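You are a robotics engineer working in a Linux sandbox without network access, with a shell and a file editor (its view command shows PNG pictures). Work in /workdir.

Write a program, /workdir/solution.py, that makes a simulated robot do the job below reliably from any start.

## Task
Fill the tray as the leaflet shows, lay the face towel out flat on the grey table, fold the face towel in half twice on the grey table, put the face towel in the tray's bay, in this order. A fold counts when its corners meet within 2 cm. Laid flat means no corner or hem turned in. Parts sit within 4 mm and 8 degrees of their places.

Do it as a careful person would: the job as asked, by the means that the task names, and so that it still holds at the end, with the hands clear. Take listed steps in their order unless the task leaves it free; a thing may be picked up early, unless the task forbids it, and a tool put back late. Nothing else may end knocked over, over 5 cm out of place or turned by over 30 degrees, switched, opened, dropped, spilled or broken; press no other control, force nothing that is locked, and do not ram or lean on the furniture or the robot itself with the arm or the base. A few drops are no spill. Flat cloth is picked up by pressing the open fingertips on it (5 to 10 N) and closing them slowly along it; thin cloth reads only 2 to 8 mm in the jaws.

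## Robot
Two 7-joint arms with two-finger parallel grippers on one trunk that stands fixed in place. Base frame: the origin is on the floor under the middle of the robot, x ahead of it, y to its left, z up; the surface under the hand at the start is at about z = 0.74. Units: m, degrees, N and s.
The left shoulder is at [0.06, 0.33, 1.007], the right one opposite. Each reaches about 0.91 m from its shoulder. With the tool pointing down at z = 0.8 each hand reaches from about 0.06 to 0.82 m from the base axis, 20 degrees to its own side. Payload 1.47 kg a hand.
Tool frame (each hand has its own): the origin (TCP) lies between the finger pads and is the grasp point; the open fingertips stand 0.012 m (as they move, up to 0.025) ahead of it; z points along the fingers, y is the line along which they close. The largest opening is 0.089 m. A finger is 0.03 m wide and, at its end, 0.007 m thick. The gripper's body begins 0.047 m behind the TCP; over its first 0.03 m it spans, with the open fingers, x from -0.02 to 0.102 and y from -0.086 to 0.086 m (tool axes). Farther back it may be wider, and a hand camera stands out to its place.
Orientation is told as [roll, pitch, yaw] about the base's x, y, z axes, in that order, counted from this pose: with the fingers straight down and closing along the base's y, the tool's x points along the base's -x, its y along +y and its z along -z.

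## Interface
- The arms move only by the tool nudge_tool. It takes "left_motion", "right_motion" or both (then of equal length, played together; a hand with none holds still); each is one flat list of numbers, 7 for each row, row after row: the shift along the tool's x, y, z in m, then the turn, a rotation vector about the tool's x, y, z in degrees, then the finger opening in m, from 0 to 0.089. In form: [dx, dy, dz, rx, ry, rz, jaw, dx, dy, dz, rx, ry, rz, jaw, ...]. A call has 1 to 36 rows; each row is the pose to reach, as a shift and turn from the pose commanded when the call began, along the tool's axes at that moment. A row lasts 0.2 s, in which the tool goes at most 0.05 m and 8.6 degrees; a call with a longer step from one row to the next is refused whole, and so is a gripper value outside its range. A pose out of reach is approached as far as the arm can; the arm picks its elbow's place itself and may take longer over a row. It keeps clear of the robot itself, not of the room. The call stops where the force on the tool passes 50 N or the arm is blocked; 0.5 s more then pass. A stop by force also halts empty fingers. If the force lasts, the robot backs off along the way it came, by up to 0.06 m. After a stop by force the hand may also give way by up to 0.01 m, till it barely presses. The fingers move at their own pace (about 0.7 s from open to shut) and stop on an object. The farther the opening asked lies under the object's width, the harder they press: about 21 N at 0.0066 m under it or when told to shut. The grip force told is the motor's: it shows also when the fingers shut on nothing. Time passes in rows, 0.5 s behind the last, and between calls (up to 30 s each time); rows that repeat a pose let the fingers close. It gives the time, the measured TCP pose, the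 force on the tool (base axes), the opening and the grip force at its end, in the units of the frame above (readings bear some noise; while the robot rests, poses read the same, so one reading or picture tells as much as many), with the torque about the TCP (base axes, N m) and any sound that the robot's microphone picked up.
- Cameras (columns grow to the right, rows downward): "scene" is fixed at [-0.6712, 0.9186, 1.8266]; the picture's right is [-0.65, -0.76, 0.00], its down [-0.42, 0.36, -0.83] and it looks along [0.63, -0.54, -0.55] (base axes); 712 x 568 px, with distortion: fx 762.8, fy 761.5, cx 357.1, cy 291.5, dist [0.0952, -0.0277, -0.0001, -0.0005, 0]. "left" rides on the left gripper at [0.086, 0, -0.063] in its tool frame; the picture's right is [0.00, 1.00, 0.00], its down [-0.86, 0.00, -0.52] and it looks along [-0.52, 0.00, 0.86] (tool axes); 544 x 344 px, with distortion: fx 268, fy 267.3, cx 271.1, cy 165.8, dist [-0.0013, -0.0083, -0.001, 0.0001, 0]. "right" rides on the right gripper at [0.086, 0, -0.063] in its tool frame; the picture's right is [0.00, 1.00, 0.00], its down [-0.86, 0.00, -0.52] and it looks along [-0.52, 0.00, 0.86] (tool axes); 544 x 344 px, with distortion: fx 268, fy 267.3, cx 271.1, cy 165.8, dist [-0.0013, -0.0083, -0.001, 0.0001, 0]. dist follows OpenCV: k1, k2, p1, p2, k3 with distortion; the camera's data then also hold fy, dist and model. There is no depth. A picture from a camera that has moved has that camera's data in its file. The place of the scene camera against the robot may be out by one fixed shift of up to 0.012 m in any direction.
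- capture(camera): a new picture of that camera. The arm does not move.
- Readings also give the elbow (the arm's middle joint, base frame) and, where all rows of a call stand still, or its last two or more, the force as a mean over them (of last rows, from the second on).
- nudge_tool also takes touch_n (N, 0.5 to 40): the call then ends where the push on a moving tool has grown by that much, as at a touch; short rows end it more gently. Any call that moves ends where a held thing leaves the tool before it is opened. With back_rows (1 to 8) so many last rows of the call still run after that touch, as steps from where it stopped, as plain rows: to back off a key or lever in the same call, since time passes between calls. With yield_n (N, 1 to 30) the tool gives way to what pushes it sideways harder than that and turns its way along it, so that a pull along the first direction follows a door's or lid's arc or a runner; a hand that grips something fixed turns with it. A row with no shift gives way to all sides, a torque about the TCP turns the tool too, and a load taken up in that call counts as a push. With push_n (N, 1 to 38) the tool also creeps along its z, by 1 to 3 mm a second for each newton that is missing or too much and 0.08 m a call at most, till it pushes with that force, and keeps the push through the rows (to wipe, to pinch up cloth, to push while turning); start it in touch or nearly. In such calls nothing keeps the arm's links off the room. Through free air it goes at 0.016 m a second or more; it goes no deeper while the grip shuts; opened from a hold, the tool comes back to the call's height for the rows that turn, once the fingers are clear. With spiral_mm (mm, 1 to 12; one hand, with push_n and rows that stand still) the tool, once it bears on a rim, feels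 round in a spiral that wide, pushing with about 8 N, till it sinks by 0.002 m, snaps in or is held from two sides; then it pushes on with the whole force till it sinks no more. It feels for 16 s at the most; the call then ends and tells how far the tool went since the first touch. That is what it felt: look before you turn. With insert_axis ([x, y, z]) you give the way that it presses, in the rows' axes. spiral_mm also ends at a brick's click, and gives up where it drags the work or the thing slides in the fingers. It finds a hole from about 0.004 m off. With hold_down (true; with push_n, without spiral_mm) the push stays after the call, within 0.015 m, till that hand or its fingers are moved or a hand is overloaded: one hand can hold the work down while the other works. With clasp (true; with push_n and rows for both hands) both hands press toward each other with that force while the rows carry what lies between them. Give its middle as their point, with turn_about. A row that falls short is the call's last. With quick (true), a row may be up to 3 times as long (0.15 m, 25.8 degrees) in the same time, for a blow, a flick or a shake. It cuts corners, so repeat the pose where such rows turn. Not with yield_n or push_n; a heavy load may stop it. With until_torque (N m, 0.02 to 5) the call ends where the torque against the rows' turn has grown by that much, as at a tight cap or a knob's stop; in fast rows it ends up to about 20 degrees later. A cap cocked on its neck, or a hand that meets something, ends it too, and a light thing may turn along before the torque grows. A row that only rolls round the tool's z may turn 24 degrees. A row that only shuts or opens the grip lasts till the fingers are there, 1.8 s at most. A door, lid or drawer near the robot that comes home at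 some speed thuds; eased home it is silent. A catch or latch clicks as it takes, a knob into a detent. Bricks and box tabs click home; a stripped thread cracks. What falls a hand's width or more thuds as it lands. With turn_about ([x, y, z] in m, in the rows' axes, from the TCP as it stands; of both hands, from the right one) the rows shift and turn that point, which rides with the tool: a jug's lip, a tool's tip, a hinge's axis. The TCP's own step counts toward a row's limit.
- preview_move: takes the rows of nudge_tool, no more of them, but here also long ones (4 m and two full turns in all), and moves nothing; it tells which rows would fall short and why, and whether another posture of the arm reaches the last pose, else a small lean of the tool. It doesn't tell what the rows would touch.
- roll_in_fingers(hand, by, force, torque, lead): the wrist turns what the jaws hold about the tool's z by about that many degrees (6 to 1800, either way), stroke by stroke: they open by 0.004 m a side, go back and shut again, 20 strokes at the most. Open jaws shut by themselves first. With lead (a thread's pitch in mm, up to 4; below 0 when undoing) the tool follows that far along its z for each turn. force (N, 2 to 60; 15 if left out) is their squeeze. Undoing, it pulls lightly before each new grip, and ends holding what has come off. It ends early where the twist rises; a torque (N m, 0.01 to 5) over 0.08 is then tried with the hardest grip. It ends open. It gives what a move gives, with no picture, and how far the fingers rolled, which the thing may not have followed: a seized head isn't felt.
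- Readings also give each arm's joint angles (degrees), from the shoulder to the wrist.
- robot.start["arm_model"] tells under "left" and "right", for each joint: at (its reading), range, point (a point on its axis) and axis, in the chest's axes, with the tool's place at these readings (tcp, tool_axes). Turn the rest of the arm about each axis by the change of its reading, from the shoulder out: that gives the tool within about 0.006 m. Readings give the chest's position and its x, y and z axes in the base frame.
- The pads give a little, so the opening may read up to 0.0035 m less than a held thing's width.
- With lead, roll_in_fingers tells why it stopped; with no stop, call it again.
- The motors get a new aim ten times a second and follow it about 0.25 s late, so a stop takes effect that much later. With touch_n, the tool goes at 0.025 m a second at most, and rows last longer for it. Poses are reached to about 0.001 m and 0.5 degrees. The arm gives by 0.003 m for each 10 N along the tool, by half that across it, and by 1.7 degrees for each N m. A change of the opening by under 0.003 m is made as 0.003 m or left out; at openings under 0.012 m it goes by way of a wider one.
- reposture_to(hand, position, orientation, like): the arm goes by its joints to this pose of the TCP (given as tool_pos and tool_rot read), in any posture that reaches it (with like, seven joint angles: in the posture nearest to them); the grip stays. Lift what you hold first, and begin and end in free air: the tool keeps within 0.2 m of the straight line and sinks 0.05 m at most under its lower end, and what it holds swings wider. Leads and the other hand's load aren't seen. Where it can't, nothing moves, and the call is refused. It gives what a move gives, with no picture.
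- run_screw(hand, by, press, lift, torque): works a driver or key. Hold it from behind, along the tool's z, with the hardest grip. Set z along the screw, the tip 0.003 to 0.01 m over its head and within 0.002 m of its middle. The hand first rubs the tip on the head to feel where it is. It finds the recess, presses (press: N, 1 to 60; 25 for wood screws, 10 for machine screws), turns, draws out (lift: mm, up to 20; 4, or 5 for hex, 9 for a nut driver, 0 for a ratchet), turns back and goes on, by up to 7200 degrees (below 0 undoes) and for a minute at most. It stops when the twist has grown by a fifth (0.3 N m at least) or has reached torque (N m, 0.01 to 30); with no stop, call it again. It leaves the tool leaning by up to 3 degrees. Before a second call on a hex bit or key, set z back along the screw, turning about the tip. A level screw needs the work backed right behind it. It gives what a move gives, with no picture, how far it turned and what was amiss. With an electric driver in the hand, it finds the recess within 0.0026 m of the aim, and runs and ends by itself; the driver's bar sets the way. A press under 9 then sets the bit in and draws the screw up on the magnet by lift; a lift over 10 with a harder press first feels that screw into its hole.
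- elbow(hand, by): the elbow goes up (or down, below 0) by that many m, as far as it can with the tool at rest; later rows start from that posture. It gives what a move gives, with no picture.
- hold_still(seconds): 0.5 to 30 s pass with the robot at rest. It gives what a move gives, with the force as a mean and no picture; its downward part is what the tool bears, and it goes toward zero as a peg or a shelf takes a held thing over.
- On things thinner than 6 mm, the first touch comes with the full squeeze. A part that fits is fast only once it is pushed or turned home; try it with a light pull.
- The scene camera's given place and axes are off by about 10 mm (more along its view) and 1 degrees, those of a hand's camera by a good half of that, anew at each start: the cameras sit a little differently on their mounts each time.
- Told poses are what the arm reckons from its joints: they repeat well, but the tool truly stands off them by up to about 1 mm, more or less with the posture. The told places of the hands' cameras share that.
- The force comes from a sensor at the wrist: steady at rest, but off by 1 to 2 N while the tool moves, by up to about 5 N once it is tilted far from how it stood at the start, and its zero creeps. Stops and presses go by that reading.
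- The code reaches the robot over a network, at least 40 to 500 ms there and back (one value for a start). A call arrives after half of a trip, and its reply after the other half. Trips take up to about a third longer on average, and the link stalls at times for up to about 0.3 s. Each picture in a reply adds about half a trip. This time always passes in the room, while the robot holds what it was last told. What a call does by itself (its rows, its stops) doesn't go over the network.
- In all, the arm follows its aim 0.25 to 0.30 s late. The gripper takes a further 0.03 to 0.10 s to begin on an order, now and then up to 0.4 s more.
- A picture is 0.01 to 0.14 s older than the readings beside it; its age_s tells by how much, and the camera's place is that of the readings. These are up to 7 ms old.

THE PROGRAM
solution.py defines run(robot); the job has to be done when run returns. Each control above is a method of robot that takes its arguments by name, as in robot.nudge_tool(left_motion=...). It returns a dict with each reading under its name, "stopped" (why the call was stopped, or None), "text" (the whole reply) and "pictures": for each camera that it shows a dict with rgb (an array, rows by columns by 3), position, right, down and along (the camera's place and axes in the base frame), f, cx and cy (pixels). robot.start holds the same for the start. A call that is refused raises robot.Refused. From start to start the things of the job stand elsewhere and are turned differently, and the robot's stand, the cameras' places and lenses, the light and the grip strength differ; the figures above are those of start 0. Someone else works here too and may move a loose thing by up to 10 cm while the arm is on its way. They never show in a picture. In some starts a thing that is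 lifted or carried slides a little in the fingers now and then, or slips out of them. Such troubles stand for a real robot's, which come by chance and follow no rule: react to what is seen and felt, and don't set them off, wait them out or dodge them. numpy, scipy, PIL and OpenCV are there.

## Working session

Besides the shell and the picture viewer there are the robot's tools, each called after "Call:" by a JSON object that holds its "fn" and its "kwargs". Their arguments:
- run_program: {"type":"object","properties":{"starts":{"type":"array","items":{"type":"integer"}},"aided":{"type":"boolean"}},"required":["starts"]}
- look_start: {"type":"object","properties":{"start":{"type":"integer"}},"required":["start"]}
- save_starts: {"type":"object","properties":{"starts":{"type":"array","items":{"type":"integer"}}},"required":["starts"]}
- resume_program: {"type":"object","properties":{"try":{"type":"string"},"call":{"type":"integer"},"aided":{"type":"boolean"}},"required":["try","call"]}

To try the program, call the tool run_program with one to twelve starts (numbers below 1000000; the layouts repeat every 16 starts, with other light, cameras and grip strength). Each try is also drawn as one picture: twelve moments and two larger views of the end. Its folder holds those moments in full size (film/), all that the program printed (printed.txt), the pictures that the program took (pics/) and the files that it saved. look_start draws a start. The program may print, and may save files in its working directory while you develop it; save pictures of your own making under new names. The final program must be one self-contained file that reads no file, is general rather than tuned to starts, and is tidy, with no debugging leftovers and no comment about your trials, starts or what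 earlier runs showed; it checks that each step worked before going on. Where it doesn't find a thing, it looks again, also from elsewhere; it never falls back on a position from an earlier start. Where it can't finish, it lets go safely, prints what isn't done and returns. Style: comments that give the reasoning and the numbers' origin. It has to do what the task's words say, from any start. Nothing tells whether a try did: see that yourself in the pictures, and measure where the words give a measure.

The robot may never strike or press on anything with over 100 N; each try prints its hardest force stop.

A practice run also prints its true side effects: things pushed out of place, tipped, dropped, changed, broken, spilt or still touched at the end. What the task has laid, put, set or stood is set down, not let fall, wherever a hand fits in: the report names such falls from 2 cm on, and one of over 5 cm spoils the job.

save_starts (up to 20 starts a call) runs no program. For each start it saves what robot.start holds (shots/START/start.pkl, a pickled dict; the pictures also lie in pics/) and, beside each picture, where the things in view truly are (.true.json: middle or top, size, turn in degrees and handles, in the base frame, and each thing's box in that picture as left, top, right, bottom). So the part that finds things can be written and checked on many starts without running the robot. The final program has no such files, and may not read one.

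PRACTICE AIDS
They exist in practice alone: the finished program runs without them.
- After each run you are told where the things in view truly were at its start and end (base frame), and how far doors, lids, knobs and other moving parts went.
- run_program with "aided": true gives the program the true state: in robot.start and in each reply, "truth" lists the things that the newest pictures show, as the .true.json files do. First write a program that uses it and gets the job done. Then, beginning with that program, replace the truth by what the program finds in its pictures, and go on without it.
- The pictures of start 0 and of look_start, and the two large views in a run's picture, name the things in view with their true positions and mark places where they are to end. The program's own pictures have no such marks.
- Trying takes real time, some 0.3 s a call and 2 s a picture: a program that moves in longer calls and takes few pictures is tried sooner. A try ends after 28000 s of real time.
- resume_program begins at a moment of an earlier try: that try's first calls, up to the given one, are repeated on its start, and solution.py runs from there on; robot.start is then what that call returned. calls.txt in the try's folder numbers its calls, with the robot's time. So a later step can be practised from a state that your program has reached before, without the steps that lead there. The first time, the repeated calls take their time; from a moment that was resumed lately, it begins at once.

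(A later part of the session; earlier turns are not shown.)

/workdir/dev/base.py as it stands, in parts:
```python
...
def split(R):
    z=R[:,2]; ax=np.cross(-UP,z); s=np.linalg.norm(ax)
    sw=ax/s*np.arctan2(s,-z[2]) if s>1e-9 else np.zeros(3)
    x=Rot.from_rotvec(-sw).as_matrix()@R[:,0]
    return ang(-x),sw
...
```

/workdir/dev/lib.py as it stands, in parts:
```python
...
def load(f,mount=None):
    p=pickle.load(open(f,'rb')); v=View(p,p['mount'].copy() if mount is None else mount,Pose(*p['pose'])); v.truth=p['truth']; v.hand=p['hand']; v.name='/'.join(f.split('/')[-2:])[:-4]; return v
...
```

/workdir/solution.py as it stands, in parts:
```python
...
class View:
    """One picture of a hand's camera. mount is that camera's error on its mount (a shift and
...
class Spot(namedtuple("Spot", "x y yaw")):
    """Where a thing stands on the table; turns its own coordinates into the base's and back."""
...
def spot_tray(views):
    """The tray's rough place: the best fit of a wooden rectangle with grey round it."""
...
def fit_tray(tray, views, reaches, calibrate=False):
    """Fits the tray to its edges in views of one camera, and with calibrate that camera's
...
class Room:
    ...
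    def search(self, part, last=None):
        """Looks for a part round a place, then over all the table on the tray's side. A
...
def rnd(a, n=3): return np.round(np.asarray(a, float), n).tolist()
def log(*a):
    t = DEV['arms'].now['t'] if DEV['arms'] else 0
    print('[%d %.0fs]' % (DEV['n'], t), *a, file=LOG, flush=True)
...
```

```bash
cd /workdir; cat src/70_towel.py
```

```text
# ---------------------------------------------------------------------------------------
# Handling the towel
# ---------------------------------------------------------------------------------------

AHEAD, LEFTWARD = np.eye(3)[:2]
INWARD = {"left": -LEFTWARD, "right": LEFTWARD}

# How a hand takes cloth: the inner finger comes down on it at point, the outer one beside it.
# inward runs from the outer finger to the inner one.
Nip = namedtuple("Nip", "point inward yaw jaw roll")


class Towel:
    """Looking at the towel, taking hold of it and letting it go."""

    def __init__(self, room):
        self.room, self.arms = room, room.arms
        self.place = np.array([room.edge + 0.2, room.tray.y + 0.33, TABLE])   # where to look first

    def views(self, target, distance, shifts):
        """Views of the left hand, all turned alike so that they match well."""
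        first = self.room.vantage("left", target + np.r_[shifts[0], 0.0], distance)
        self.room.travel({"left": first, "right": self.room.parking("right")})
        views = [self.arms.look("left")]
        for shift in shifts[1:]:
            self.arms.go({"left": first._replace(tip=first.tip + np.r_[np.subtract(shift, shifts[0]), 0.0])})
            views.append(self.arms.look("left"))
        return views

    def look(self, distance=0.34):
        """The towel from around its middle. The shifts also look past the fingers."""
        for attempt in range(6):
            shifts = np.array([[0.03, 0.05], [-0.08, 0.0], [0.03, -0.05]]) * distance / 0.34
            cloth = Cloth(self.views(self.place, distance, shifts), self.place)
            if cloth.outline is None:         # look farther along the table, then over the tray
                self.place = self.place + LEFTWARD * (0.2, -0.45, 0.25)[attempt % 3]
                continue
            off, self.place = span(cloth.middle - self.place), at_height(cloth.middle, TABLE)
            if off < 0.07:
                return cloth
        raise Unfinished("the towel was not found")

    def poised(self, hand, nip):
        """The pose in which a nip's fingers meet the cloth, or None if it is out of reach.
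        The roll lowers the outer finger. A lean for reach goes about the closing line, so that
        both fingertips still touch, and the hand moves over to bring their low ends to the nip."""
        for pitch in sorted(range(-30, 31, 3), key=abs):
            axes = leaned(facing(nip.yaw, nip.roll, bearing(nip.inward)), pitch, nip.yaw)
            across = axes[:, 1] * np.sign(axes[:, 1] @ nip.inward)
            over = heading(nip.yaw) * np.clip(pitch / 15, -1, 1) * 0.008
            pose = Pose(nip.point + over - across * nip.jaw / 2, axes, nip.jaw)
            if in_reach(hand, pose) and in_reach(hand, raised(pose, 0.11)):
                return pose
        return None

    def room_for(self, pose, way):
        """The least gap round a hand that comes down at a pose, as far as the fingers may sink,
        and gathers the cloth along a way: nothing else may get between the jaws."""
        low = pose._replace(tip=at_height(pose.tip, TABLE + TRAY_FLOOR))
        poses = [Pose(low.tip + way * (low.jaw - jaw) / 2, low.axes, jaw)
                 for jaw in np.linspace(low.jaw, 0.004, 4)] + [raised(low, 0.03), raised(low, 0.06)]
        return self.room.gap(*map(np.concatenate, zip(*map(hand_balls, poses))))

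    def can_take(self, hand, nip):
        """Whether a nip is in reach and has room, with the outer finger on the table."""
        pose = self.poised(hand, nip)
        return bool(pose and twist_ok(hand, pose, 30) and self.room_for(pose, nip.inward) > 0.003
                    and (nip.point - nip.inward * nip.jaw)[0] > self.room.edge)

    def holds(self, hand):
        return self.arms.shut[hand] and self.arms.width(hand) > 0.0012   # cloth reads 2 mm or more

    def touch(self, poses):
        """Brings hands over poses and sets their open fingertips on the cloth there."""
        self.room.travel({hand: at_least(pose, OVER_ALL) for hand, pose in poses.items()})
        self.arms.go({hand: raised(pose, 0.02) for hand, pose in poses.items()}, step=0.025)
        for hand, pose in poses.items():
            down = pose._replace(tip=at_height(pose.tip, TABLE - 0.008))
            self.arms.go({hand: down}, step=0.005, touch_n=3.0)

    def gather(self, ways, push):
        """Shuts the jaws along the cloth under a push. A hand with a way moves along it by as
        much as its fingers close, so that one of them stays put. Tells if all hold cloth."""
        rows = {}
        for hand, way in ways.items():
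            here = self.arms.pose(hand)
            closing = [opened(here, jaw) for jaw in np.r_[np.linspace(here.jaw, 0.004, 7)[1:], 0, 0]]
            rows[hand] = [p._replace(tip=p.tip + way * (here.jaw - max(p.jaw, 0.004)) / 2)
                          for p in closing]
        self.arms.play(rows, push_n=push)
        self.arms.shut.update(dict.fromkeys(ways, True))
        for hand in ways: log('  pinch', hand, 'end %.4f w %.4f' % (self.arms.pose(hand).tip[2] - TABLE, self.arms.width(hand)), devtowel(self.arms, hand))  #DEV
        return all(self.holds(hand) for hand in ways)

    def take(self, nips):
        """Pinches the towel's edge: the outer finger scoops it up against the inner one, and
        the cloth beyond does not move. Two hands shut together, or one would pull the edge from
        under the other. 7 N is the middle of the push that cloth needs."""
        if not all(self.can_take(hand, nip) for hand, nip in nips.items()):
            log('  NO ROOM', nips)  #DEV
            return False
        self.touch({hand: self.poised(hand, nip) for hand, nip in nips.items()})
        return self.gather({hand: nip.inward for hand, nip in nips.items()}, 7.0)

    def carry(self, ways, step=0.025, **options):
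        """Moves hands that hold cloth through ways of (tip, axes). Tells if they still hold it."""
        ways = {hand: [reaching(hand, tip, axes, 0.0) for tip, axes in way] for hand, way in ways.items()}
        self.arms.go(ways, step, 6.0, **options)
        return all(self.holds(hand) for hand in ways)

    def let_go(self, hands, away):
        """Opens the jaws and lifts them, a little toward the side where the held edge belongs."""
        for hand in hands:
            self.arms.shut[hand] = False
        self.arms.play({hand: [opened(self.arms.pose(hand), 0.04)] * 2 for hand in hands})
        ways = {}
        for hand in hands:
            here = self.arms.pose(hand)
            ways[hand] = [at_least(here._replace(tip=here.tip + away * 0.02), z) for z in (TABLE + 0.05, OVER_ALL)]
            ways[hand] = [reaching(hand, *pose) for pose in ways[hand]]
        self.arms.go(ways, step=0.02)

    def trail(self, hand):
        """Hangs the towel from one hand, which undoes its crumples, and draws it out along
        the table toward the tray. It hangs 0.42 long at most: its diagonal."""
        end = np.array([self.room.edge + 0.19, self.room.tray.y + TRAY_HALF[1] + 0.065, TABLE])
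        here, axes = self.arms.pose(hand), facing(180)
        if self.carry({hand: [(at_least(here, TABLE + 0.12).tip, here.axes), (end + [0, 0.45, 0.44], axes)]}, 0.03):
            self.carry({hand: [(end + [0, 0.07, 0.045], axes), (end + UP * 0.012, axes)]})
        self.let_go([hand], -LEFTWARD)
        self.place = end + LEFTWARD * 0.18

    def give_up(self):
        """A nip has missed or slipped: a hand that still has the towel aloft lays it down."""
        log('  GIVE UP', [self.arms.width(h) for h in HANDS])  #DEV
        holding = [hand for hand in HANDS if self.holds(hand)]
        if holding and self.arms.pose(holding[0]).tip[2] > TABLE + 0.03:
            free = OTHER[holding[0]]
            self.let_go([free], -INWARD[free])
            self.room.park(free)
            self.trail(holding[0])
        else:
            self.let_go(HANDS, np.zeros(3))

    def pluck(self, points):
        """Pinches up the top layer alone, with narrow jaws and a light push, at the first of
        these points that has room, and draws the towel out by it. That undoes folds."""
        options = []
        for rank, point in enumerate(points):
            for yaw in bearing(point - SHOULDER["left"]) + np.arange(60, 301, 30):
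                pose = reaching("left", at_height(point, TABLE + 0.02), facing(yaw), 0.03)
                options.append((min(self.room_for(pose, 0.0), 0.012) - 1e-4 * rank
                                - 1e-6 * abs(wrist_twist("left", pose) - 180), pose))
        room, pose = best_of(options)
        log('pluck', rnd(room), rnd(pose.tip))  #DEV
        if room < 0.0:
            raise Unfinished("the towel lies where no hand can take it")
        self.touch({"left": raised(pose, 0.03)})
        if self.gather({"left": np.zeros(3)}, 5.0):
            self.trail("left")
        else:
            self.give_up()


class Spreader(Towel):
    """Lays the towel flat. Hung between two points of its hem, a sheet falls into two plain
    layers, and then its corners show. Hung between two neighbouring corners, it falls into one."""

    SLANT = 20.0                              # the fingers point inward, as the cloth pulls them

    def nips(self, hand, vertex):
        """The ways to pinch a vertex, each after its cost. 28 mm in, a corner is wider than
        the finger. Closing along the line that halves it, and upright, holds best."""
        found = []
        for askew in (0, -18, 18, -35, 35):
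            inward = heading(bearing(vertex.inward) + askew)
            for by in (90, -90):
                nip = Nip(vertex.point + vertex.inward * 0.028, inward, bearing(inward) + by, 0.05, 6.0)
                if self.can_take(hand, nip):
                    tilt = self.poised(hand, nip).axes[2, 0]
                    found.append(((tilt / 0.6) ** 2 + (askew / 120) ** 2, nip))
        return found

    def hoist(self, nips):
        """The ways (tip, axes) from two nips to where the towel hangs across the table."""
        left, right = (nips[hand].point for hand in HANDS)
        line, width = bearing(left - right), max(span(left - right) - 0.015, 0.19)
        first = level(left + right) / 2
        last = np.array([self.room.edge + 0.2, self.room.tray.y + TRAY_HALF[1] + 0.25, 0.0])
        ways = {hand: [] for hand in HANDS}
        for f, height in ((0.0, 0.07), (0.15, 0.18), (0.4, 0.28), (0.7, 0.34), (1.0, 0.35)):
            now = line + f * wrap(90 - line)
            for hand, side in zip(HANDS, (0, 180)):
                # The jaws come to close across the line between the hands, by the least turn.
                yaw = nips[hand].yaw + f * wrap(90 - line) - f * wrap(2 * (nips[hand].yaw - line)) / 2
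                tip = first + f * (last - first) + heading(now + side) * width / 2
                ways[hand].append((at_height(tip, TABLE + height),
                                   facing(yaw, self.SLANT * min(1, 0.5 + f), now + side + 180)))
        return ways

    def best_pair(self, vertices):
        """The best two vertices to lift: their score, their nips, and whether both are corners."""
        options = [(-9.0, None, False)]
        easy = {hand: [(v, *option) for v in vertices for option in self.nips(hand, v)] for hand in HANDS}
        for one, left_cost, left in easy["left"]:
            for other, right_cost, right in easy["right"]:
                apart, line = span(one.point - other.point), bearing(one.point - other.point)
                # Corners over a side apart are opposite ones: they leave the other two in one place.
                score = (one.corner + other.corner - left_cost - right_cost
                         - (wrap(line - 90) / 180) ** 2 - 4 * max(0.0, SIDE - 0.02 - apart)
                         - max(0.0, apart - SIDE - 0.02) * (1 + 14 * one.corner * other.corner))
                if apart > 0.17 and abs(wrap(line - 90)) < 110 and score > -0.5:
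                    options.append((score, {"left": left, "right": right}, min(one.corner, other.corner) > 0.6))
        options.sort(key=lambda option: -option[0])
        return next(option for option in options if option[1] is None or self.workable(option[1]))

    def workable(self, nips):
        poses = {hand: [self.poised(hand, nips[hand])] + [reaching(hand, *w, 0.0) for w in way]
                 for hand, way in self.hoist(nips).items()}
        for hand in HANDS:
            twists = [wrist_twist(hand, pose) for pose in poses[hand]]
            if not all(twist_ok(hand, p, 30) for p in poses[hand]) or np.abs(np.diff(twists)).max() > 120:
                return False
        return min(map(hands_gap, poses["left"], poses["right"])) > 0.015

    def site(self, by_hem):
        """Where to lay the towel: its middle's y, and the x at which the hands end and begin.
        It goes as near the tray as lets the left hand pinch its near corner upright: that takes
        0.25 between wrist and shoulder. Held by other than a hem, it needs more room all round."""
        aside, rim = (0.235, 0.06) if by_hem else (0.27, 0.10)
        for y in self.room.tray.y + TRAY_HALF[1] + np.arange(aside, 0.38, 0.01):
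            depth = self.room.depth(y - 0.17, y + 0.17)
            near = max(self.room.edge + rim, min(0.365, depth - 0.35))
            if span([near - 0.045, y + 0.13, 0.0] - SHOULDER["left"]) > 0.25:
                break
        return y, near, min(depth + 0.005, near + 0.365)

    def spread(self, nips, corners):
        """Lifts the towel by two nips, pulls it taut and lays it down toward the robot."""
        ways = self.hoist(nips)
        axes = {hand: ways[hand][-1][1] for hand in HANDS}
        middle = (ways["left"][-1][0] + ways["right"][-1][0]) / 2

        def both(points, width):
            return {hand: [(p - INWARD[hand] * width / 2, axes[hand]) for p in points] for hand in HANDS}

        def apart():
            return span(self.arms.pose("left").tip - self.arms.pose("right").tip)

        if not (self.take(nips) and self.carry(ways) and self.carry(both([middle], 0.42), 0.002, touch_n=3.0)):
            return self.give_up()
        width = apart() - 0.006
        log('  stretched', rnd(apart()), rnd(self.arms.force('left'), 1), rnd(self.arms.force('right'), 1), [self.arms.width(h) for h in HANDS], devtowel(self.arms, 'left'))  #DEV
        y, near, far = self.site(corners and width < SIDE)
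        # The lower hem touches at a height of 0.29. It tucks under unless it trails behind the
        # hands then, as it does in the first half swing (0.45 s) after they start from rest.
        for way, step in ((((far, 0.35),), 0.022), (((far, 0.312),), 0.007),
                          (((near + 0.035, 0.03), (near, 0.012)), 0.03)):
            if not self.carry(both([np.array([x, y, TABLE + z]) for x, z in way], width), step):
                return self.give_up()
        self.let_go(HANDS, -AHEAD)
        self.place = np.array([near + 0.13, y, TABLE])

    def flatten(self, suits):
        """Gives the corners of the towel once it lies flat in a place that suits."""
        spreads = 2                           # a heap is drawn out first
        for _ in range(24):
            cloth = self.look()
            corners = cloth.flat()
            devcloth(cloth, cloth.vertices)  #DEV
            if corners is not None and suits(corners):
                return corners
            corners, stray = cloth.quadrangle()
            if stray < 0.015 and cloth.share < 0.6:   # it lies folded, open at the far left
                self.pluck(corners[2] + np.outer((0.2, 0.3, 0.5), corners[0] - corners[2]))
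                continue
            score, nips, both = self.best_pair(cloth.vertices)
            log('pair %.2f' % score, nips and {h: (rnd(n.point), round(n.yaw)) for h, n in nips.items()})  #DEV
            if nips and (both or cloth.share > 0.9 or spreads < 2):
                self.spread(nips, both)
                spreads += 1
                continue
            spreads = 0
            score, nip = best_of([(-9.0, None)] + [
                (v.corner + 2 * span(v.point - cloth.middle) - cost - 1e-3 * abs(wrap(nip.yaw - 180)), nip)
                for v in cloth.vertices for cost, nip in self.nips("left", v)])
            log('trail %.2f' % score, nip and (rnd(nip.point), round(nip.yaw)))  #DEV
            if nip is None:
                self.pluck(np.linspace(cloth.outline.mean(0), cloth.outline[::60], 4)[:3].reshape(-1, 3))
            elif self.take({"left": nip}):
                self.trail("left")
            else:
                self.give_up()
        raise Unfinished("the towel could not be laid flat")
```

```bash
cd /workdir; cat src/80_fold.py; cat dev/load.py; ls runs/053; ls runs/053/* | head -60
```

```text
class Folder(Spreader):
    """Folds the flat towel's near half over its far half, then the right half over the left,
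    and draws it into the tray's bay. Quadrangles run anticlockwise from the near right corner."""

    # The way of a held edge: the share of its travel, and its height over the end. A flatter
    # arc rolls the bend along and drags the lower half; a higher one would lift that half.
    ARC = ((0.03, 0.03), (0.12, 0.063), (0.3, 0.097), (0.5, 0.11), (0.7, 0.095), (0.85, 0.063),
           (0.94, 0.03), (1.0, 0.0))

    def arc(self, hand, end, lean=0.0):
        """The way (tip, axes) over to an end, the fingers leaning back as the cloth trails."""
        here = self.arms.pose(hand)
        yaw, back = yaw_and_swing(here.axes)[0], bearing(here.tip - end)
        return [(at_height(here.tip + f * (end - here.tip), end[2] + rise),
                 facing(yaw, lean * min(1.0, f / 0.7), back)) for f, rise in self.ARC]

    def open_one_side(self, hands, toward, jaw):
        """Opens the jaws while the hands shift so that only the finger on that side moves."""
        rows = {}
        for hand in hands:
            here, width = self.arms.pose(hand), self.arms.width(hand)
            across = here.axes[:, 1] * np.sign(here.axes[:, 1] @ toward)
            rows[hand] = [Pose(here.tip + across * (j - width) / 2, here.axes, j)
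                          for j in np.r_[np.linspace(width, jaw, 6)[1:], jaw]]
            self.arms.shut[hand] = False
        self.arms.play(rows)

    def withdraw(self, hands, shifts):
        poses = {hand: self.arms.pose(hand) for hand in hands}
        self.arms.go({hand: [reaching(hand, p.tip + shift, p.axes, p.jaw) for shift in shifts]
                      for hand, p in poses.items()}, step=0.013)

    def first_nips(self, flat):
        """The near corners, far enough along the hem for the whole 30 mm wide finger. Over
        20 mm in from the hem, the jaws would pinch up a ridge, and the fold would come out long."""
        ahead = unit(flat[1] + flat[2] - flat[0] - flat[3])
        return {hand: Nip(corner + ahead * 0.015 + np.cross(UP, ahead) * side * 0.02, ahead,
                          bearing(ahead) - 90 * side, 0.042, 6.0)
                for hand, corner, side in (("left", flat[3], -1), ("right", flat[0], 1))}

    def second_nip(self, half):
        """The middle of the right edge, deep enough for both layers."""
        leftward = unit(half[2] - half[1])
        point = half[1] + unit(half[0] - half[1]) * 0.05 + leftward * 0.036
        return Nip(point + UP * LAYER, leftward, bearing(leftward) + 90, 0.056, 10.0)

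    def suits(self, flat):
        """Whether the hands have reach and room for both folds where the towel lies."""
        nips = self.first_nips(flat)
        ahead = nips["left"].inward
        for hand, nip in nips.items():
            end = reaching(hand, nip.point + ahead * (SIDE - 0.025), facing(nip.yaw), 0.04)
            if not (self.can_take(hand, nip) and self.room_for(end, 0.0) > 0.003):
                log('  does not suit', hand, self.can_take(hand, nip), rnd(flat))  #DEV
                return False
        log('  suits?', rnd(bearing(ahead), 1), self.can_take("left", self.second_nip(flat - LEFTWARD * 0.01)), [rnd(self.poised(h, n).axes[2, 0], 2) for h, n in nips.items()])  #DEV
        return (abs(bearing(ahead)) < 12
                and self.can_take("left", self.second_nip(flat - LEFTWARD * 0.01)))

    def first(self, flat):
        """Two hands bring the near corners over the far ones."""
        nips = self.first_nips(flat)
        if not self.take(nips):
            return False
        # The held hem falls 10 to 20 mm beyond the fingers. It is set 5 mm to the left, because
        # the second fold pushes it out again: as the inner layer, it has the shorter way round.
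        ahead, ways = nips["left"].inward, {}
        leftward = np.cross(UP, ahead)
        for hand, near, far, short in (("left", flat[3], flat[2], 0.012),
                                       ("right", flat[0], flat[1], 0.022)):
            aside = (self.arms.pose(hand).tip - near) @ leftward + 0.005
            end = far - ahead * short + leftward * aside
            ways[hand] = self.arc(hand, at_height(end, TABLE + 0.015))
        if not self.carry(ways, 0.016):
            return False
        layers('  end1', 1)  #DEV
        rec(stage='end1', tips=[self.arms.pose(h).tip for h in HANDS])  #DEV
        self.open_one_side(HANDS, ahead, 0.04)
        self.withdraw(HANDS, (UP * 0.02, UP * 0.1))
        self.place = flat.mean(0) + ahead * SIDE / 4
        return True

    def second(self, half):
        """The left hand brings the right edge over the left one; the right hand can't reach."""
        nip = self.second_nip(half)
        if not self.take({"left": nip}):
            return False
        # The held edge falls beyond the fingers: its outer layer by 21 mm, its inner by 30.
        leftward = nip.inward
        end = nip.point + leftward * ((np.mean(self.met[2], 0) - nip.point) @ leftward - 0.026)
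        end = at_height(end, TABLE + 0.024)
        if not self.carry({"left": self.arc("left", end, 50.0)}, 0.016):
            return False
        layers('  end2')  #DEV
        rec(stage='end2', tips=[self.arms.pose('left').tip], ends=end)  #DEV
        self.open_one_side(["left"], -leftward, 0.035)
        self.withdraw(["left"], (leftward * 0.035 + UP * 0.003, leftward * 0.06 + UP * 0.1))
        self.place = half.mean(0) + leftward * SIDE / 4
        return True

    def stow(self, quarter):
        """Draws the towel by its closed edge over the tray's low wall. Hanging, its layers
        would slide on each other, and so they would in the sharp bend under upright fingers."""
        self.met[2] = []
        self.room.refind_tray("left")
        tray, inward = self.room.tray, np.cross(UP, unit(quarter[1] - quarter[0]))
        point = at_height(quarter[:2].mean(0) + inward * 0.042, TABLE + 3.5 * LAYER)
        yaw = bearing(inward) + 90
        if not self.take({"left": Nip(point, inward, yaw, 0.064, 12.0)}):
            return False
        layers('  pinched')  #DEV
        u, v, _ = tray.local(self.arms.pose("left").tip)
        lane, wall, end = BAY_U - 0.005, TRAY_HALF[1], -0.046
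        # Off the table; into line with the bay; over the wall; down, and upright again.
        way = (((u, v - 0.01, 0.03), yaw, 18), ((lane + 0.02, v - 0.07, 0.035), yaw - 20, 36),
               ((lane - 0.005, wall + 0.085, 0.05), tray.yaw + 175, 36),
               ((lane, wall - 0.04, 0.05), tray.yaw + 180, 36),
               ((lane, wall - 0.09, 0.04), tray.yaw + 180, 36),
               ((lane, end, 0.03), tray.yaw + 180, 36), ((lane, end + 0.01, 0.024), tray.yaw + 180, 0))
        if not self.carry({"left": [(tray.world(p), facing(yaw, lean, yaw + 90))
                                    for p, yaw, lean in way]}, 0.012):
            return False
        self.open_one_side(["left"], heading(tray.yaw - 90), 0.055)
        self.withdraw(["left"], (UP * 0.02, UP * 0.1))
        self.place = tray.world([BAY_U, 0.0, 0.0])
        return True

    def inspect(self, layers, floor):
        """The corners of the towel folded into that many layers, and by how much its own
        corners miss each other: the span of all that are known at one corner of the stack."""
        cloth = self.look(0.26 if layers == 2 else 0.22)
        corners, stray = cloth.quadrangle()
        devcloth(cloth); rec(stage=(1 if layers == 2 else 3 if floor else 2), quad=corners, stray=stray); devlayers(layers, floor)  #DEV
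        log('  VERDICT', 'sides', corners is not None and rnd(sides_of(corners) * 1e3, 0), 'stray %.0f' % (stray * 1e3))  #DEV
        # The bends and the layers' thickness add to the halved sides.
        sides = np.tile([SIDE / 2, SIDE * 2 / layers], 2) + layers * 0.002
        if stray > 0.015 or np.abs(sides_of(corners) - sides).max() > 0.017:
            return corners, SIDE
        if floor and (np.abs(self.room.tray.local(corners)[:, :2] - [BAY_U, 0]) - BAY_HALF).max() > 0.003:
            log('  OUT OF THE BAY', rnd(self.room.tray.local(corners)))  #DEV
            return corners, SIDE
        misses = []
        for k in (1, 2) if layers == 2 else (2,):
            outward = np.array([unit(corners[k] - corners[k + way]) for way in (1, -1)])
            corner = at_height(corners[k], TABLE + floor + (layers - 0.4) * LAYER)
            view = self.room.view("left", corner - 0.015 * outward.sum(0) - 0.01 * AHEAD, 0.18)
            self.met[k] += layer_ends(view, corner, outward)
            misses.append(span(np.ptp(self.met[k] @ outward.T, axis=0)))
            devcorner(view, corner, outward, self.met[k], layers, floor, k, misses[-1])  #DEV
        return corners, max(misses)

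    def run(self):
        # Each step with the layers that it leaves, their height over the table, and the miss
        # allowed. The span reads some 4 mm too large, which leaves room for the later steps.
        steps = ((self.first, 2, 0.0, 0.016), (self.second, 4, 0.0, 0.019),
                 (self.stow, 4, TRAY_FLOOR, 0.021))
        for attempt in range(8):
            corners, self.met = self.flatten(self.suits), {1: [], 2: []}
            name_corners(corners); log('CYCLE'); rec(stage=0, quad=corners)  #DEV
            for step, layers, floor, allowed in steps:
                if not step(corners):
                    log('FAIL', step.__name__)  #DEV
                    self.give_up()
                    break
                corners, miss = self.inspect(layers, floor)
                if miss > allowed + 0.001 * min(attempt, 3):
                    log('REJECT', step.__name__, rnd(miss))  #DEV
                    break
            else:
                return
        raise Unfinished("the towel could not be folded and laid in with its corners together")
import sys,glob,pickle,re,numpy as np
sys.path[:0]=['/workdir','/workdir/dev']
import solution as S
S.log=lambda *a:None
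def views_at(d,n,count=3):
    fs=[f for f in sorted(glob.glob(d+'/p*_left.pkl')) if int(f.split('/p')[-1].split('_')[0])<=n][-count:]
    ps=[pickle.load(open(f,'rb')) for f in fs]
    return [S.View(p,p['mount'],None) for p in ps],(ps[-1]['truth'] or {}).get('face towel')
def looks(run):
    for d in sorted(glob.glob('/workdir/runs/%s_start*'%run)):
        for m in re.finditer(r'\[(\d+) \d+s\] LOOK (\d+) share (\S+)',open(d+'/log.txt').read()):
            yield d,int(m[1]),int(m[2]),float(m[3])ls: cannot access 'runs/053': No such file or directory
ls: cannot access 'runs/053/*': No such file or directory
```

```bash
cd /workdir; ls -d runs/053*; ls runs/053_start1113 | head -120 | tr '\n' ' '; cat runs/053_start1113/log.txt | cut -c1-220 | tail -80; du -sh runs; df -h /workdir
```

```text
runs/053_start1008
runs/053_start1025
runs/053_start1042
runs/053_start1060
runs/053_start1078
runs/053_start1096
runs/053_start1113
runs/053_start1130
runs/053_start1148
runs/053_start1165
runs/053_start1182
runs/053_start1199
calls.txt corner01.png corner02.png corner03.png corner04.png film film.png joints.txt log.txt look01.png look02.png look03.png look04.png look05.png look06.png p002_left.pkl p003_right.pkl p005_left.pkl p006_right.pkl p009_left.pkl p011_left.pkl p013_left.pkl p019_right.pkl p021_right.pkl p023_right.pkl p025_right.pkl p030_right.pkl p035_right.pkl p037_right.pkl p042_right.pkl p047_right.pkl p049_right.pkl p054_right.pkl p060_right.pkl p062_right.pkl p067_right.pkl p072_right.pkl p074_right.pkl p079_right.pkl p084_right.pkl p086_right.pkl p091_right.pkl p096_right.pkl p098_left.pkl p100_left.pkl p102_left.pkl p104_left.pkl p106_left.pkl p108_left.pkl p118_left.pkl p120_left.pkl p122_left.pkl p136_left.pkl p138_left.pkl p140_left.pkl p150_left.pkl p152_left.pkl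 p154_left.pkl p156_left.pkl p158_left.pkl p167_left.pkl p169_left.pkl p171_left.pkl p173_left.pkl p175_left.pkl p185_left.pkl p187_left.pkl p189_left.pkl p191_left.pkl p194_right.pkl p196_right.pkl p198_right.pkl pics printed.txt rec.pkl solution.py vertices.txt [13 26s] calibrated left [0.6, -3.9, 2.2, 0.3, 0.1, 0.5] [0.5473, -0.166, -0.0037] [271, 230, 207]
[15 36s] UNWIND right [118.0, -66.0, -91.6, 104.7, -40.3, 64.1, -58.7]
[17 42s]   unwound right [16.4, -19.3, -2.4, 122.6, -0.9, 76.7, 0.7]
[23 57s] calibrated right [-3.1, -5.7, 6.0, -0.2, -0.3, 0.3] [0.5447, -0.1668, -0.1741] [258, 248, 172]
[23 57s] tray [0.545, -0.167, -0.174] edge 0.35171063768472494 leaflet [0.795, -0.019, 16.0] {'soap dish': [0.433, -0.367, 0.74], 'soap': [0.809, -0.409, 0.74], 'foot soak jar': [0.854, -0.283, 0.74], 'lip balm': [0.593,
[23 57s] plan soap dish 0.015 0
[25 62s] seen soap dish [0.434, -0.368, 0.74] share 1.00 true-est [-1.0, 0.1, -0.2] tilt 0 yaw 174
[30 70s] track 88 [0.43, 0.68, 0.05]
[30 70s] in hand soap dish [0.654, -0.085, 0.797] share 0.00 true-est [-0.9, -0.2, -0.4] tilt 0 yaw -157
[32 74s] touch [0.6, 0.5, -0.1]
[35 77s] placed soap dish [0.654, -0.083, 0.746] share 1.00 true-est [-0.4, -0.3, -0.2] tilt 0 vs seat [0.7, 0.6, 0.0]
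[35 77s] plan soap 0.0118 -16
[37 80s] seen soap [0.811, -0.41, 0.74] share 1.00 true-est [-0.7, 0.5, 0.2] tilt 0 yaw 174
[42 89s] track 68 [-0.35, -0.39, 0.06]
[42 89s] in hand soap [0.654, -0.083, 0.809] share 0.00 true-est [-0.7, -0.5, 0.3] tilt 1 yaw -157
[44 93s] touch [0.3, 0.6, 2.7]
[47 95s] placed soap [0.652, -0.084, 0.76] share 1.00 true-est [-0.5, 0.6, 0.8] tilt 0 vs seat [-1.3, -0.7, 0.0]
[47 95s] plan foot soak jar 0.0102 -24
[49 98s] seen foot soak jar [0.854, -0.282, 0.74] share 0.97 true-est [0.0, 0.2, 0.0] tilt 0 yaw -177
[54 106s] track 84 [0.55, -0.53, -0.06]
[54 106s] in hand foot soak jar [0.653, -0.257, 0.797] share 0.00 true-est [0.3, 0.2, 1.4] tilt 0 yaw -173
[56 109s] touch [0.5, 0.1, 8.2]
[57 111s] touch [-0.1, -0.5, -1.1]
[60 113s] placed foot soak jar [0.654, -0.26, 0.746] share 0.97 true-est [-0.1, 0.1, 0.0] tilt 0 vs seat [0.6, -0.9, 0.0]
[60 113s] plan lip balm 0.015 0
[62 116s] seen lip balm [0.594, -0.44, 0.74] share 1.00 true-est [-0.4, 1.3, -0.1] tilt 0 yaw 168
[67 124s] track 96 [0.36, 0.61, -0.01]
[67 124s] in hand lip balm [0.652, -0.178, 0.797] share 0.00 true-est [-0.2, -0.4, 0.2] tilt 0 yaw -166
[69 128s] touch [0.1, 0.1, -0.9]
[72 130s] placed lip balm [0.655, -0.177, 0.746] share 1.00 true-est [-0.6, 0.1, -0.1] tilt 0 vs seat [0.6, -0.4, 0.0]
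[72 130s] plan body oil 0.0136 0
[74 133s] seen body oil [0.72, -0.327, 0.74] share 1.00 true-est [-0.4, 0.6, -0.1] tilt 0 yaw -180
[79 141s] track 80 [-0.73, 0.54, 0.06]
[79 141s] in hand body oil [0.655, -0.214, 0.827] share 0.00 true-est [-0.8, 0.7, 0.3] tilt 0 yaw -99
[81 145s] touch [-0.4, -0.5, -0.8]
[84 148s] placed body oil [0.653, -0.212, 0.746] share 0.97 true-est [0.4, -0.5, -0.1] tilt 0 vs seat [-0.6, 0.5, 0.0]
[84 148s] plan bath foam 0.0139 0
[86 152s] seen bath foam [0.601, -0.514, 0.74] share 0.88 true-est [0.5, 0.7, -0.5] tilt 0 yaw 161
[91 161s] track 108 [0.16, -0.21, 0.08]
[91 161s] in hand bath foam [0.655, -0.137, 0.836] share 0.00 true-est [-0.2, 1.0, 0.8] tilt 1 yaw -112
[93 166s] touch [0.1, 0.0, -0.5]
[96 168s] placed bath foam [0.653, -0.137, 0.746] share 1.00 true-est [0.4, 0.1, -0.5] tilt 0 vs seat [-0.9, -0.1, 0.0]
[108 181s]   quad [0.278, 0.249, 0.045, 0.226] stray 0.0703 share 0.363
[108 181s] LOOK 1 share 0.36 ('open', 0.38, 'sides', [0.084, 0.111, 0.248, 0.212])
[108 181s] pair 0.25 {'left': ([0.673, 0.303, 0.747], -186), 'right': ([0.547, 0.207, 0.748], -109)}
[108 181s] trail 0.83 ([0.673, 0.303, 0.747], -186)
[112 190s]   pinch left end 0.0067 w 0.0036 corner3 [-0.0, -1.0, 3.0]
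[122 209s]   quad [0.311, 0.29, 0.159, 0.285] stray 0.0496 share 0.595
[122 209s] LOOK 2 share 0.59 ('open', 0.61, 'sides', [0.261, 0.19, 0.255, 0.293])
[122 209s] pair 1.61 {'left': ([0.663, 0.244, 0.744], -73), 'right': ([0.539, 0.026, 0.747], 195)}
[127 227s]   pinch left end 0.0040 w 0.0041 corner2 [-0.0, 0.0, 5.0]
[127 227s]   pinch right end 0.0031 w 0.0032 corner3 [-2.0, -2.0, 8.0]
[129 235s]   stretched 0.269 [-0.3, -1.9, -0.3] [-0.9, 2.2, -0.3] [0.0024, 0.0032] corner2 [-1.0, 1.0, 5.0]
[140 258s]   quad [0.295, 0.298, 0.299, 0.298] stray 0.0043 share 1.003
[140 258s] LOOK 3 share 1.00 ('open', 1.0, 'sides', [0.294, 0.297, 0.297, 0.287])
[140 258s]   suits? -2.3 True [0.0, -0.0]
[140 258s] CYCLE
[145 270s]   pinch left end 0.0038 w 0.0028 corner2 [-1.0, 15.0, 5.0]
[145 270s]   pinch right end 0.0035 w 0.0028 corner3 [-2.0, -11.0, 11.0]
[146 276s]   end1 R [-11, 15, 19] L [-13, -1, 14]
[154 289s] LOOK 4 share 0.52 ('open', 0.52, 'sides', [0.013, 0.297, 0.008, 0.292])
[154 289s] FOLD1 R [5, 6, 10] L [2, 1, 8]
[154 289s]   VERDICT sides [149.0, 304.0, 148.0, 308.0] stray 3
[156 291s]   CORNER F1 1 miss 5 true 8 top err [-1.0, -2.0] stack err [-4.0, 2.0]
[158 294s]   CORNER F1 2 miss 4 true 2 top err [-0.0, 3.0] stack err [3.0, 5.0]
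[162 303s]   pinch left end 0.0060 w 0.0099 corner0 [40.0, -19.0, -2.0]
[163 309s]   end2 L2 [1, 1, 8] L3 [-6, -10, 37] L4 [-7, -26, 28] max 28
[171 319s] LOOK 5 share 0.27 ('open', 0.26, 'sides', [0.018, 0.026, 0.006, 0.018])
[171 319s] FOLD2 L2 [2, 1, 6] L3 [1, 16, 15] L4 [-1, 2, 26] max 16
[171 319s]   VERDICT sides [155.0, 163.0, 151.0, 149.0] stray 5
[173 321s]   CORNER F2 2 miss 19 true 16 top err [-0.0, -0.0] stack err [1.0, 4.0]
[179 334s]   pinch left end 0.0127 w 0.0120 corner1 [74.0, 95.0, -10.0]
[179 334s]   pinched L2 [2, 1, 6] L3 [2, 16, 15] L4 [0, 1, 26] max 16
[189 357s] LOOK 6 share 0.28 ('open', 0.26, 'sides', [0.016, 0.028, 0.007, 0.019])
[189 357s] STOW L2 [2, 2, 6] L3 [5, 18, 15] L4 [3, 7, 27] max 18
[189 357s]   VERDICT sides [151.0, 164.0, 156.0, 154.0] stray 4
[191 359s]   CORNER bay 2 miss 15 true 19 top err [2.0, -1.0] stack err [3.0, 2.0]
[198 373s] track 50 [0.08, 0.03, 0.02]
[198 373s] check [('soap dish', [-0.1, 0.4], np.float64(1.0)), ('soap', [-2.1, -0.7], np.float64(1.0)), ('foot soak jar', [0.3, -1.3], np.float64(1.0)), ('lip balm', [0.6, -0.1], np.float64(1.0)), ('body oil', [-0.9, 0.8
5.5G	runs
Filesystem      Size  Used Avail Use% Mounted on
/dev/vda        252G  7.0G   75G   9% /
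```

```bash
cd /workdir; for d in runs/053*; do echo "== $d"; grep -E "UNFINISHED|check|STOP|PUT BACK|LOST" $d/log.txt | cut -c1-200 | head -14; done
```

```text
== runs/053_start1008
[35 85s] STOP stopped in row 4 (right hand): it sank and bears again, or is held from two sides; the commanded pose is now the measured one
[87 168s] UNFINISHED the tray is not filled, and the towel is not folded or in its bay (the body oil was not found)
[98 193s] UNFINISHED the tray is not filled, and the towel is not folded or in its bay (the body oil was not found)
[109 219s] UNFINISHED the tray is not filled, and the towel is not folded or in its bay (the body oil was not found)
== runs/053_start1025
[29 66s] STOP stopped in row 9 (right hand): the held thing left the tool; the commanded pose is now the measured one
[29 66s] LOST soap dish {'name': 'small soap dish', 'centre': [0.658, -0.152, 0.751], 'size': [0.056, 0.056, 0.022], 'yaw': 158.0, 'tilt': 0, 'foot_top_z': [0.74, 0.762]}
[280 577s] STOP stopped in row 9 (left hand): the held thing left the tool; the commanded pose is now the measured one
[329 686s] STOP stopped in row 26 (left hand): the held thing left the tool; the commanded pose is now the measured one
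[441 933s] UNFINISHED not all parts are in their places (the tray was lost from sight)
[613 1319s] UNFINISHED the towel is not folded in its bay (time cap)
[614 1325s] UNFINISHED the towel is not folded in its bay (time cap)
== runs/053_start1042
[53 106s] STOP stopped in row 5 (right hand): the held thing left the tool; the commanded pose is now the measured one
[53 106s] LOST foot soak jar {'name': 'foot soak jar', 'centre': [0.711, -0.275, 0.766], 'size': [0.038, 0.038, 0.052], 'yaw': -83.0, 'tilt': 0, 'foot_top_z': [0.74, 0.792]}
[116 220s] STOP stopped in row 4 (right hand): it sank and bears again, or is held from two sides; the commanded pose is now the measured one
[260 554s] UNFINISHED not all parts are in their places (the tray was lost from sight)
[512 1120s] UNFINISHED not all parts are in their places (the tray was lost from sight)
[620 1345s] UNFINISHED the towel is not folded in its bay (time cap)
== runs/053_start1060
[43 112s] PUT BACK soap True True
[63 155s] STOP stopped in row 17 (right hand): the held thing left the tool; the commanded pose is now the measured one
[63 155s] LOST soap {'name': 'round guest soap', 'centre': [0.39, -0.246, 0.758], 'size': [0.041, 0.041, 0.023], 'yaw': 48.0, 'tilt': 2, 'foot_top_z': [0.746, 0.771]}
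[104 255s] PUT BACK lip balm True True
[380 895s] UNFINISHED not all parts are in their places (the tray was lost from sight)
[538 1307s] UNFINISHED the towel is not folded in its bay (time cap)
[539 1312s] UNFINISHED the towel is not folded in its bay (time cap)
== runs/053_start1078
[87 155s] PUT BACK bath foam True False
[289 625s] STOP stopped in row 19 (right hand): the held thing left the tool; the commanded pose is now the measured one
[547 1229s] UNFINISHED not all parts are in their places (the tray was lost from sight)
[594 1316s] UNFINISHED the towel is not folded in its bay (time cap)
[595 1321s] UNFINISHED the towel is not folded in its bay (time cap)
== runs/053_start1096
[222 471s] UNFINISHED not all parts are in their places (the tray was lost from sight)
[240 506s] STOP stopped in row 4 (left hand): the held thing left the tool; the commanded pose is now the measured one
[397 859s] UNFINISHED not all parts are in their places (the tray was lost from sight)
[415 892s] STOP stopped in row 21 (left hand): the held thing left the tool; the commanded pose is now the measured one
[556 1249s] UNFINISHED not all parts are in their places (the tray was lost from sight)
== runs/053_start1113
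[198 373s] check [('soap dish', [-0.1, 0.4], np.float64(1.0)), ('soap', [-2.1, -0.7], np.float64(1.0)), ('foot soak jar', [0.3, -1.3], np.float64(1.0)), ('lip balm', [0.6, -0.1], np.float64(1.0)), ('b
== runs/053_start1130
[327 699s] UNFINISHED not all parts are in their places (the tray was lost from sight)
[536 1179s] UNFINISHED not all parts are in their places (the tray was lost from sight)
[601 1320s] UNFINISHED the towel is not folded in its bay (time cap)
== runs/053_start1148
[333 707s] UNFINISHED not all parts are in their places (the tray was lost from sight)
[526 1161s] STOP stopped in row 25 (left hand): the arm was blocked (forearm on something outside); the commanded pose is now the measured one
[528 1165s] STOP stopped in row 5 (left hand): the arm was blocked (forearm on something outside); the commanded pose is now the measured one
[609 1305s] UNFINISHED the towel is not folded in its bay (time cap)
[610 1309s] UNFINISHED the towel is not folded in its bay (time cap)
== runs/053_start1165
[42 93s] STOP stopped in row 4 (right hand): it sank and bears again, or is held from two sides; the commanded pose is now the measured one
[207 418s] UNFINISHED not all parts are in their places (the tray was lost from sight)
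[226 464s] STOP stopped in row 26 (left hand): the held thing left the tool; the commanded pose is now the measured one
[345 739s] UNFINISHED not all parts are in their places (the tray was lost from sight)
[387 811s] STOP stopped in row 4 (left hand): the held thing left the tool; the commanded pose is now the measured one
[562 1214s] UNFINISHED not all parts are in their places (the tray was lost from sight)
== runs/053_start1182
[70 145s] STOP stopped in row 4 (right hand): it sank and bears again, or is held from two sides; the commanded pose is now the measured one
[238 527s] STOP stopped in row 7 (left hand): the force on the tool passed its limit at 50 N (the readings are from after the stop); the commanded pose is now the mea
[347 797s] UNFINISHED not all parts are in their places (the tray was lost from sight)
[401 893s] STOP stopped in row 11 (left hand): the held thing left the tool; the commanded pose is now the measured one
[526 1193s] UNFINISHED not all parts are in their places (the tray was lost from sight)
[573 1306s] UNFINISHED the towel is not folded in its bay (time cap)
== runs/053_start1199
[67 127s] STOP stopped in row 4 (right hand): it sank and bears again, or is held from two sides; the commanded pose is now the measured one
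[93 170s] STOP stopped in row 4 (right hand): it sank and bears again, or is held from two sides; the commanded pose is now the measured one
[370 802s] UNFINISHED not all parts are in their places (the tray was lost from sight)
[597 1329s] UNFINISHED the towel is not folded in its bay (time cap)
[598 1333s] UNFINISHED the towel is not folded in its bay (time cap)
```

```bash
cd /workdir; cat > tmp/u1.py <<'E'
import sys,glob,pickle,re,numpy as np,cv2
sys.path[:0]=['/workdir','/workdir/dev']
import solution as S
S.log=lambda *a:None
ims=[]
for d in sorted(glob.glob('/workdir/runs/053_start*')):
    L=open(d+'/log.txt').read()
    m=re.search(r'\[(\d+) \d+s\] UNFINISHED not all',L)
    if not m: continue
    n=int(m[1])
    fs=[f for f in sorted(glob.glob(d+'/p*_right.pkl')) if int(f.split('/p')[-1].split('_')[0])<=n][-3:]
    for f in fs:
        p=pickle.load(open(f,'rb')); v=S.View(p,p['mount'],None)
        T=[t for k,t in p['truth'].items() if 'tray' in k][0]
        r=S.spot_tray([v])
        t0=S.Spot(T['centre'][0],T['centre'][1],0.0)
        print(f[-28:],r and S.rnd(r), r and S.fit_tray(r,[v],(15,6,3))[1], 'true',T['centre'],T['yaw'],S.fit_tray(t0,[v],(6,3))[1])
    ims.append(cv2.cvtColor(np.asarray(pickle.load(open(fs[0],'rb'))['rgb']),cv2.COLOR_RGB2BGR))
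cv2.imwrite('/workdir/tmp/a.png',np.vstack([np.hstack(ims[:2]),np.hstack(ims[2:4])]))
E
python3 tmp/u1.py
```

```text
Traceback (most recent call last):
  File "/workdir/tmp/u1.py", line 16, in <module>
    t0=S.Spot(T['centre'][0],T['centre'][1],0.0)
              ~^^^^^^^^^^
KeyError: 'centre'
```

View /workdir/tmp/a.png

```text
The path /workdir/tmp/a.png does not exist. Please provide a valid path.
```

```bash
cd /workdir; python3 - <<'E'
import pickle
p=pickle.load(open('runs/053_start1113/p194_right.pkl','rb'))
for k,t in p['truth'].items(): print(k,str(t)[:400])
E
```

```text
small soap dish {'name': 'small soap dish', 'centre': [0.654, -0.083, 0.757], 'size': [0.056, 0.056, 0.022], 'yaw': -49.0, 'tilt': 0, 'foot_top_z': [0.746, 0.768]}
bath foam bottle {'name': 'bath foam bottle', 'centre': [0.653, -0.137, 0.788], 'size': [0.03, 0.03, 0.085], 'yaw': 37.0, 'tilt': 0, 'foot_top_z': [0.746, 0.831]}
lip balm stick {'name': 'lip balm stick', 'centre': [0.654, -0.177, 0.777], 'size': [0.02, 0.02, 0.062], 'yaw': -138.0, 'tilt': 0, 'foot_top_z': [0.746, 0.808]}
body oil bottle {'name': 'body oil bottle', 'centre': [0.653, -0.213, 0.782], 'size': [0.026, 0.026, 0.072], 'yaw': -26.0, 'tilt': 0, 'foot_top_z': [0.746, 0.818]}
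foot soak jar {'name': 'foot soak jar', 'centre': [0.654, -0.26, 0.772], 'size': [0.038, 0.038, 0.052], 'yaw': 87.0, 'tilt': 0, 'foot_top_z': [0.746, 0.798]}
round guest soap {'name': 'round guest soap', 'centre': [0.652, -0.083, 0.771], 'size': [0.041, 0.041, 0.023], 'yaw': -131.0, 'tilt': 0, 'foot_top_z': [0.76, 0.783]}
face towel {'name': 'face towel', 'centre': [0.511, -0.169, 0.759], 'corners': [[0.43, -0.232, 0.756], [0.574, -0.245, 0.769], [0.587, -0.093, 0.764], [0.442, -0.087, 0.762]], 'top_z': 0.78, 'own_corners': [[0.585, -0.104, 0.776], [0.582, -0.111, 0.749], [0.584, -0.109, 0.755], [0.587, -0.093, 0.764]], 'lies_open': 0.26}
grey table {'name': 'grey table', 'top': [0.72, 0.058, 0.74], 'size': [1.34, 0.72], 'yaw': 90.0}
tray's bay {'name': "tray's bay", 'top': [0.511, -0.167, 0.746], 'size': [0.22, 0.206], 'yaw': 90.0}
guest tray {'name': 'guest tray', 'centre': [0.545, -0.167, 0.751], 'size': [0.236, 0.29, 0.022], 'yaw': -90.0, 'tilt': 0, 'foot_top_z': [0.74, 0.762]}
leaflet {'name': 'leaflet', 'centre': [0.888, 0.007, 0.873], 'size': [0.42, 0.193, 0.265], 'yaw': -73.0, 'tilt': 0, 'foot_top_z': [0.74, 1.005]}
```

```bash
cd /workdir; sed -i "s/if 'tray' in k/if k=='guest tray'/" tmp/u1.py; python3 tmp/u1.py
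```

```text
053_start1025/p437_right.pkl None None true [0.445, -0.117, 0.751] -90.0 102
053_start1025/p439_right.pkl None None true [0.445, -0.117, 0.751] -90.0 105
053_start1025/p441_right.pkl None None true [0.445, -0.117, 0.751] -90.0 109
053_start1042/p256_right.pkl None None true [0.497, -0.217, 0.751] -90.0 105
053_start1042/p258_right.pkl None None true [0.497, -0.217, 0.751] -90.0 112
053_start1042/p260_right.pkl None None true [0.497, -0.217, 0.751] -90.0 108
053_start1060/p376_right.pkl None None true [0.447, -0.166, 0.751] -92.0 103
053_start1060/p378_right.pkl None None true [0.447, -0.166, 0.751] -92.0 104
053_start1060/p380_right.pkl None None true [0.447, -0.166, 0.751] -92.0 115
053_start1078/p543_right.pkl None None true [0.595, -0.066, 0.751] -90.0 105
053_start1078/p545_right.pkl None None true [0.595, -0.066, 0.751] -90.0 115
053_start1078/p547_right.pkl None None true [0.595, -0.066, 0.751] -90.0 107
053_start1096/p218_right.pkl None None true [0.545, -0.166, 0.751] -90.0 107
053_start1096/p220_right.pkl None None true [0.545, -0.166, 0.751] -90.0 114
053_start1096/p222_right.pkl None None true [0.545, -0.166, 0.751] -90.0 110
053_start1130/p323_right.pkl None None true [0.445, -0.167, 0.751] -90.0 103
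053_start1130/p325_right.pkl None None true [0.445, -0.167, 0.751] -90.0 104
053_start1130/p327_right.pkl None None true [0.445, -0.167, 0.751] -90.0 112
053_start1148/p329_right.pkl None None true [0.445, -0.266, 0.751] -90.0 112
053_start1148/p331_right.pkl None None true [0.445, -0.266, 0.751] -90.0 115
053_start1148/p333_right.pkl None None true [0.445, -0.266, 0.751] -90.0 107
053_start1165/p203_right.pkl None None true [0.496, -0.166, 0.751] -90.0 110
053_start1165/p205_right.pkl None None true [0.496, -0.166, 0.751] -90.0 116
053_start1165/p207_right.pkl None None true [0.496, -0.166, 0.751] -90.0 113
053_start1182/p343_right.pkl None None true [0.446, -0.166, 0.751] -90.0 104
053_start1182/p345_right.pkl None None true [0.446, -0.166, 0.751] -90.0 116
053_start1182/p347_right.pkl None None true [0.446, -0.166, 0.751] -90.0 114
053_start1199/p366_right.pkl None None true [0.545, -0.066, 0.751] -90.0 104
053_start1199/p368_right.pkl None None true [0.545, -0.066, 0.751] -90.0 115
053_start1199/p370_right.pkl None None true [0.545, -0.066, 0.751] -90.0 108
```

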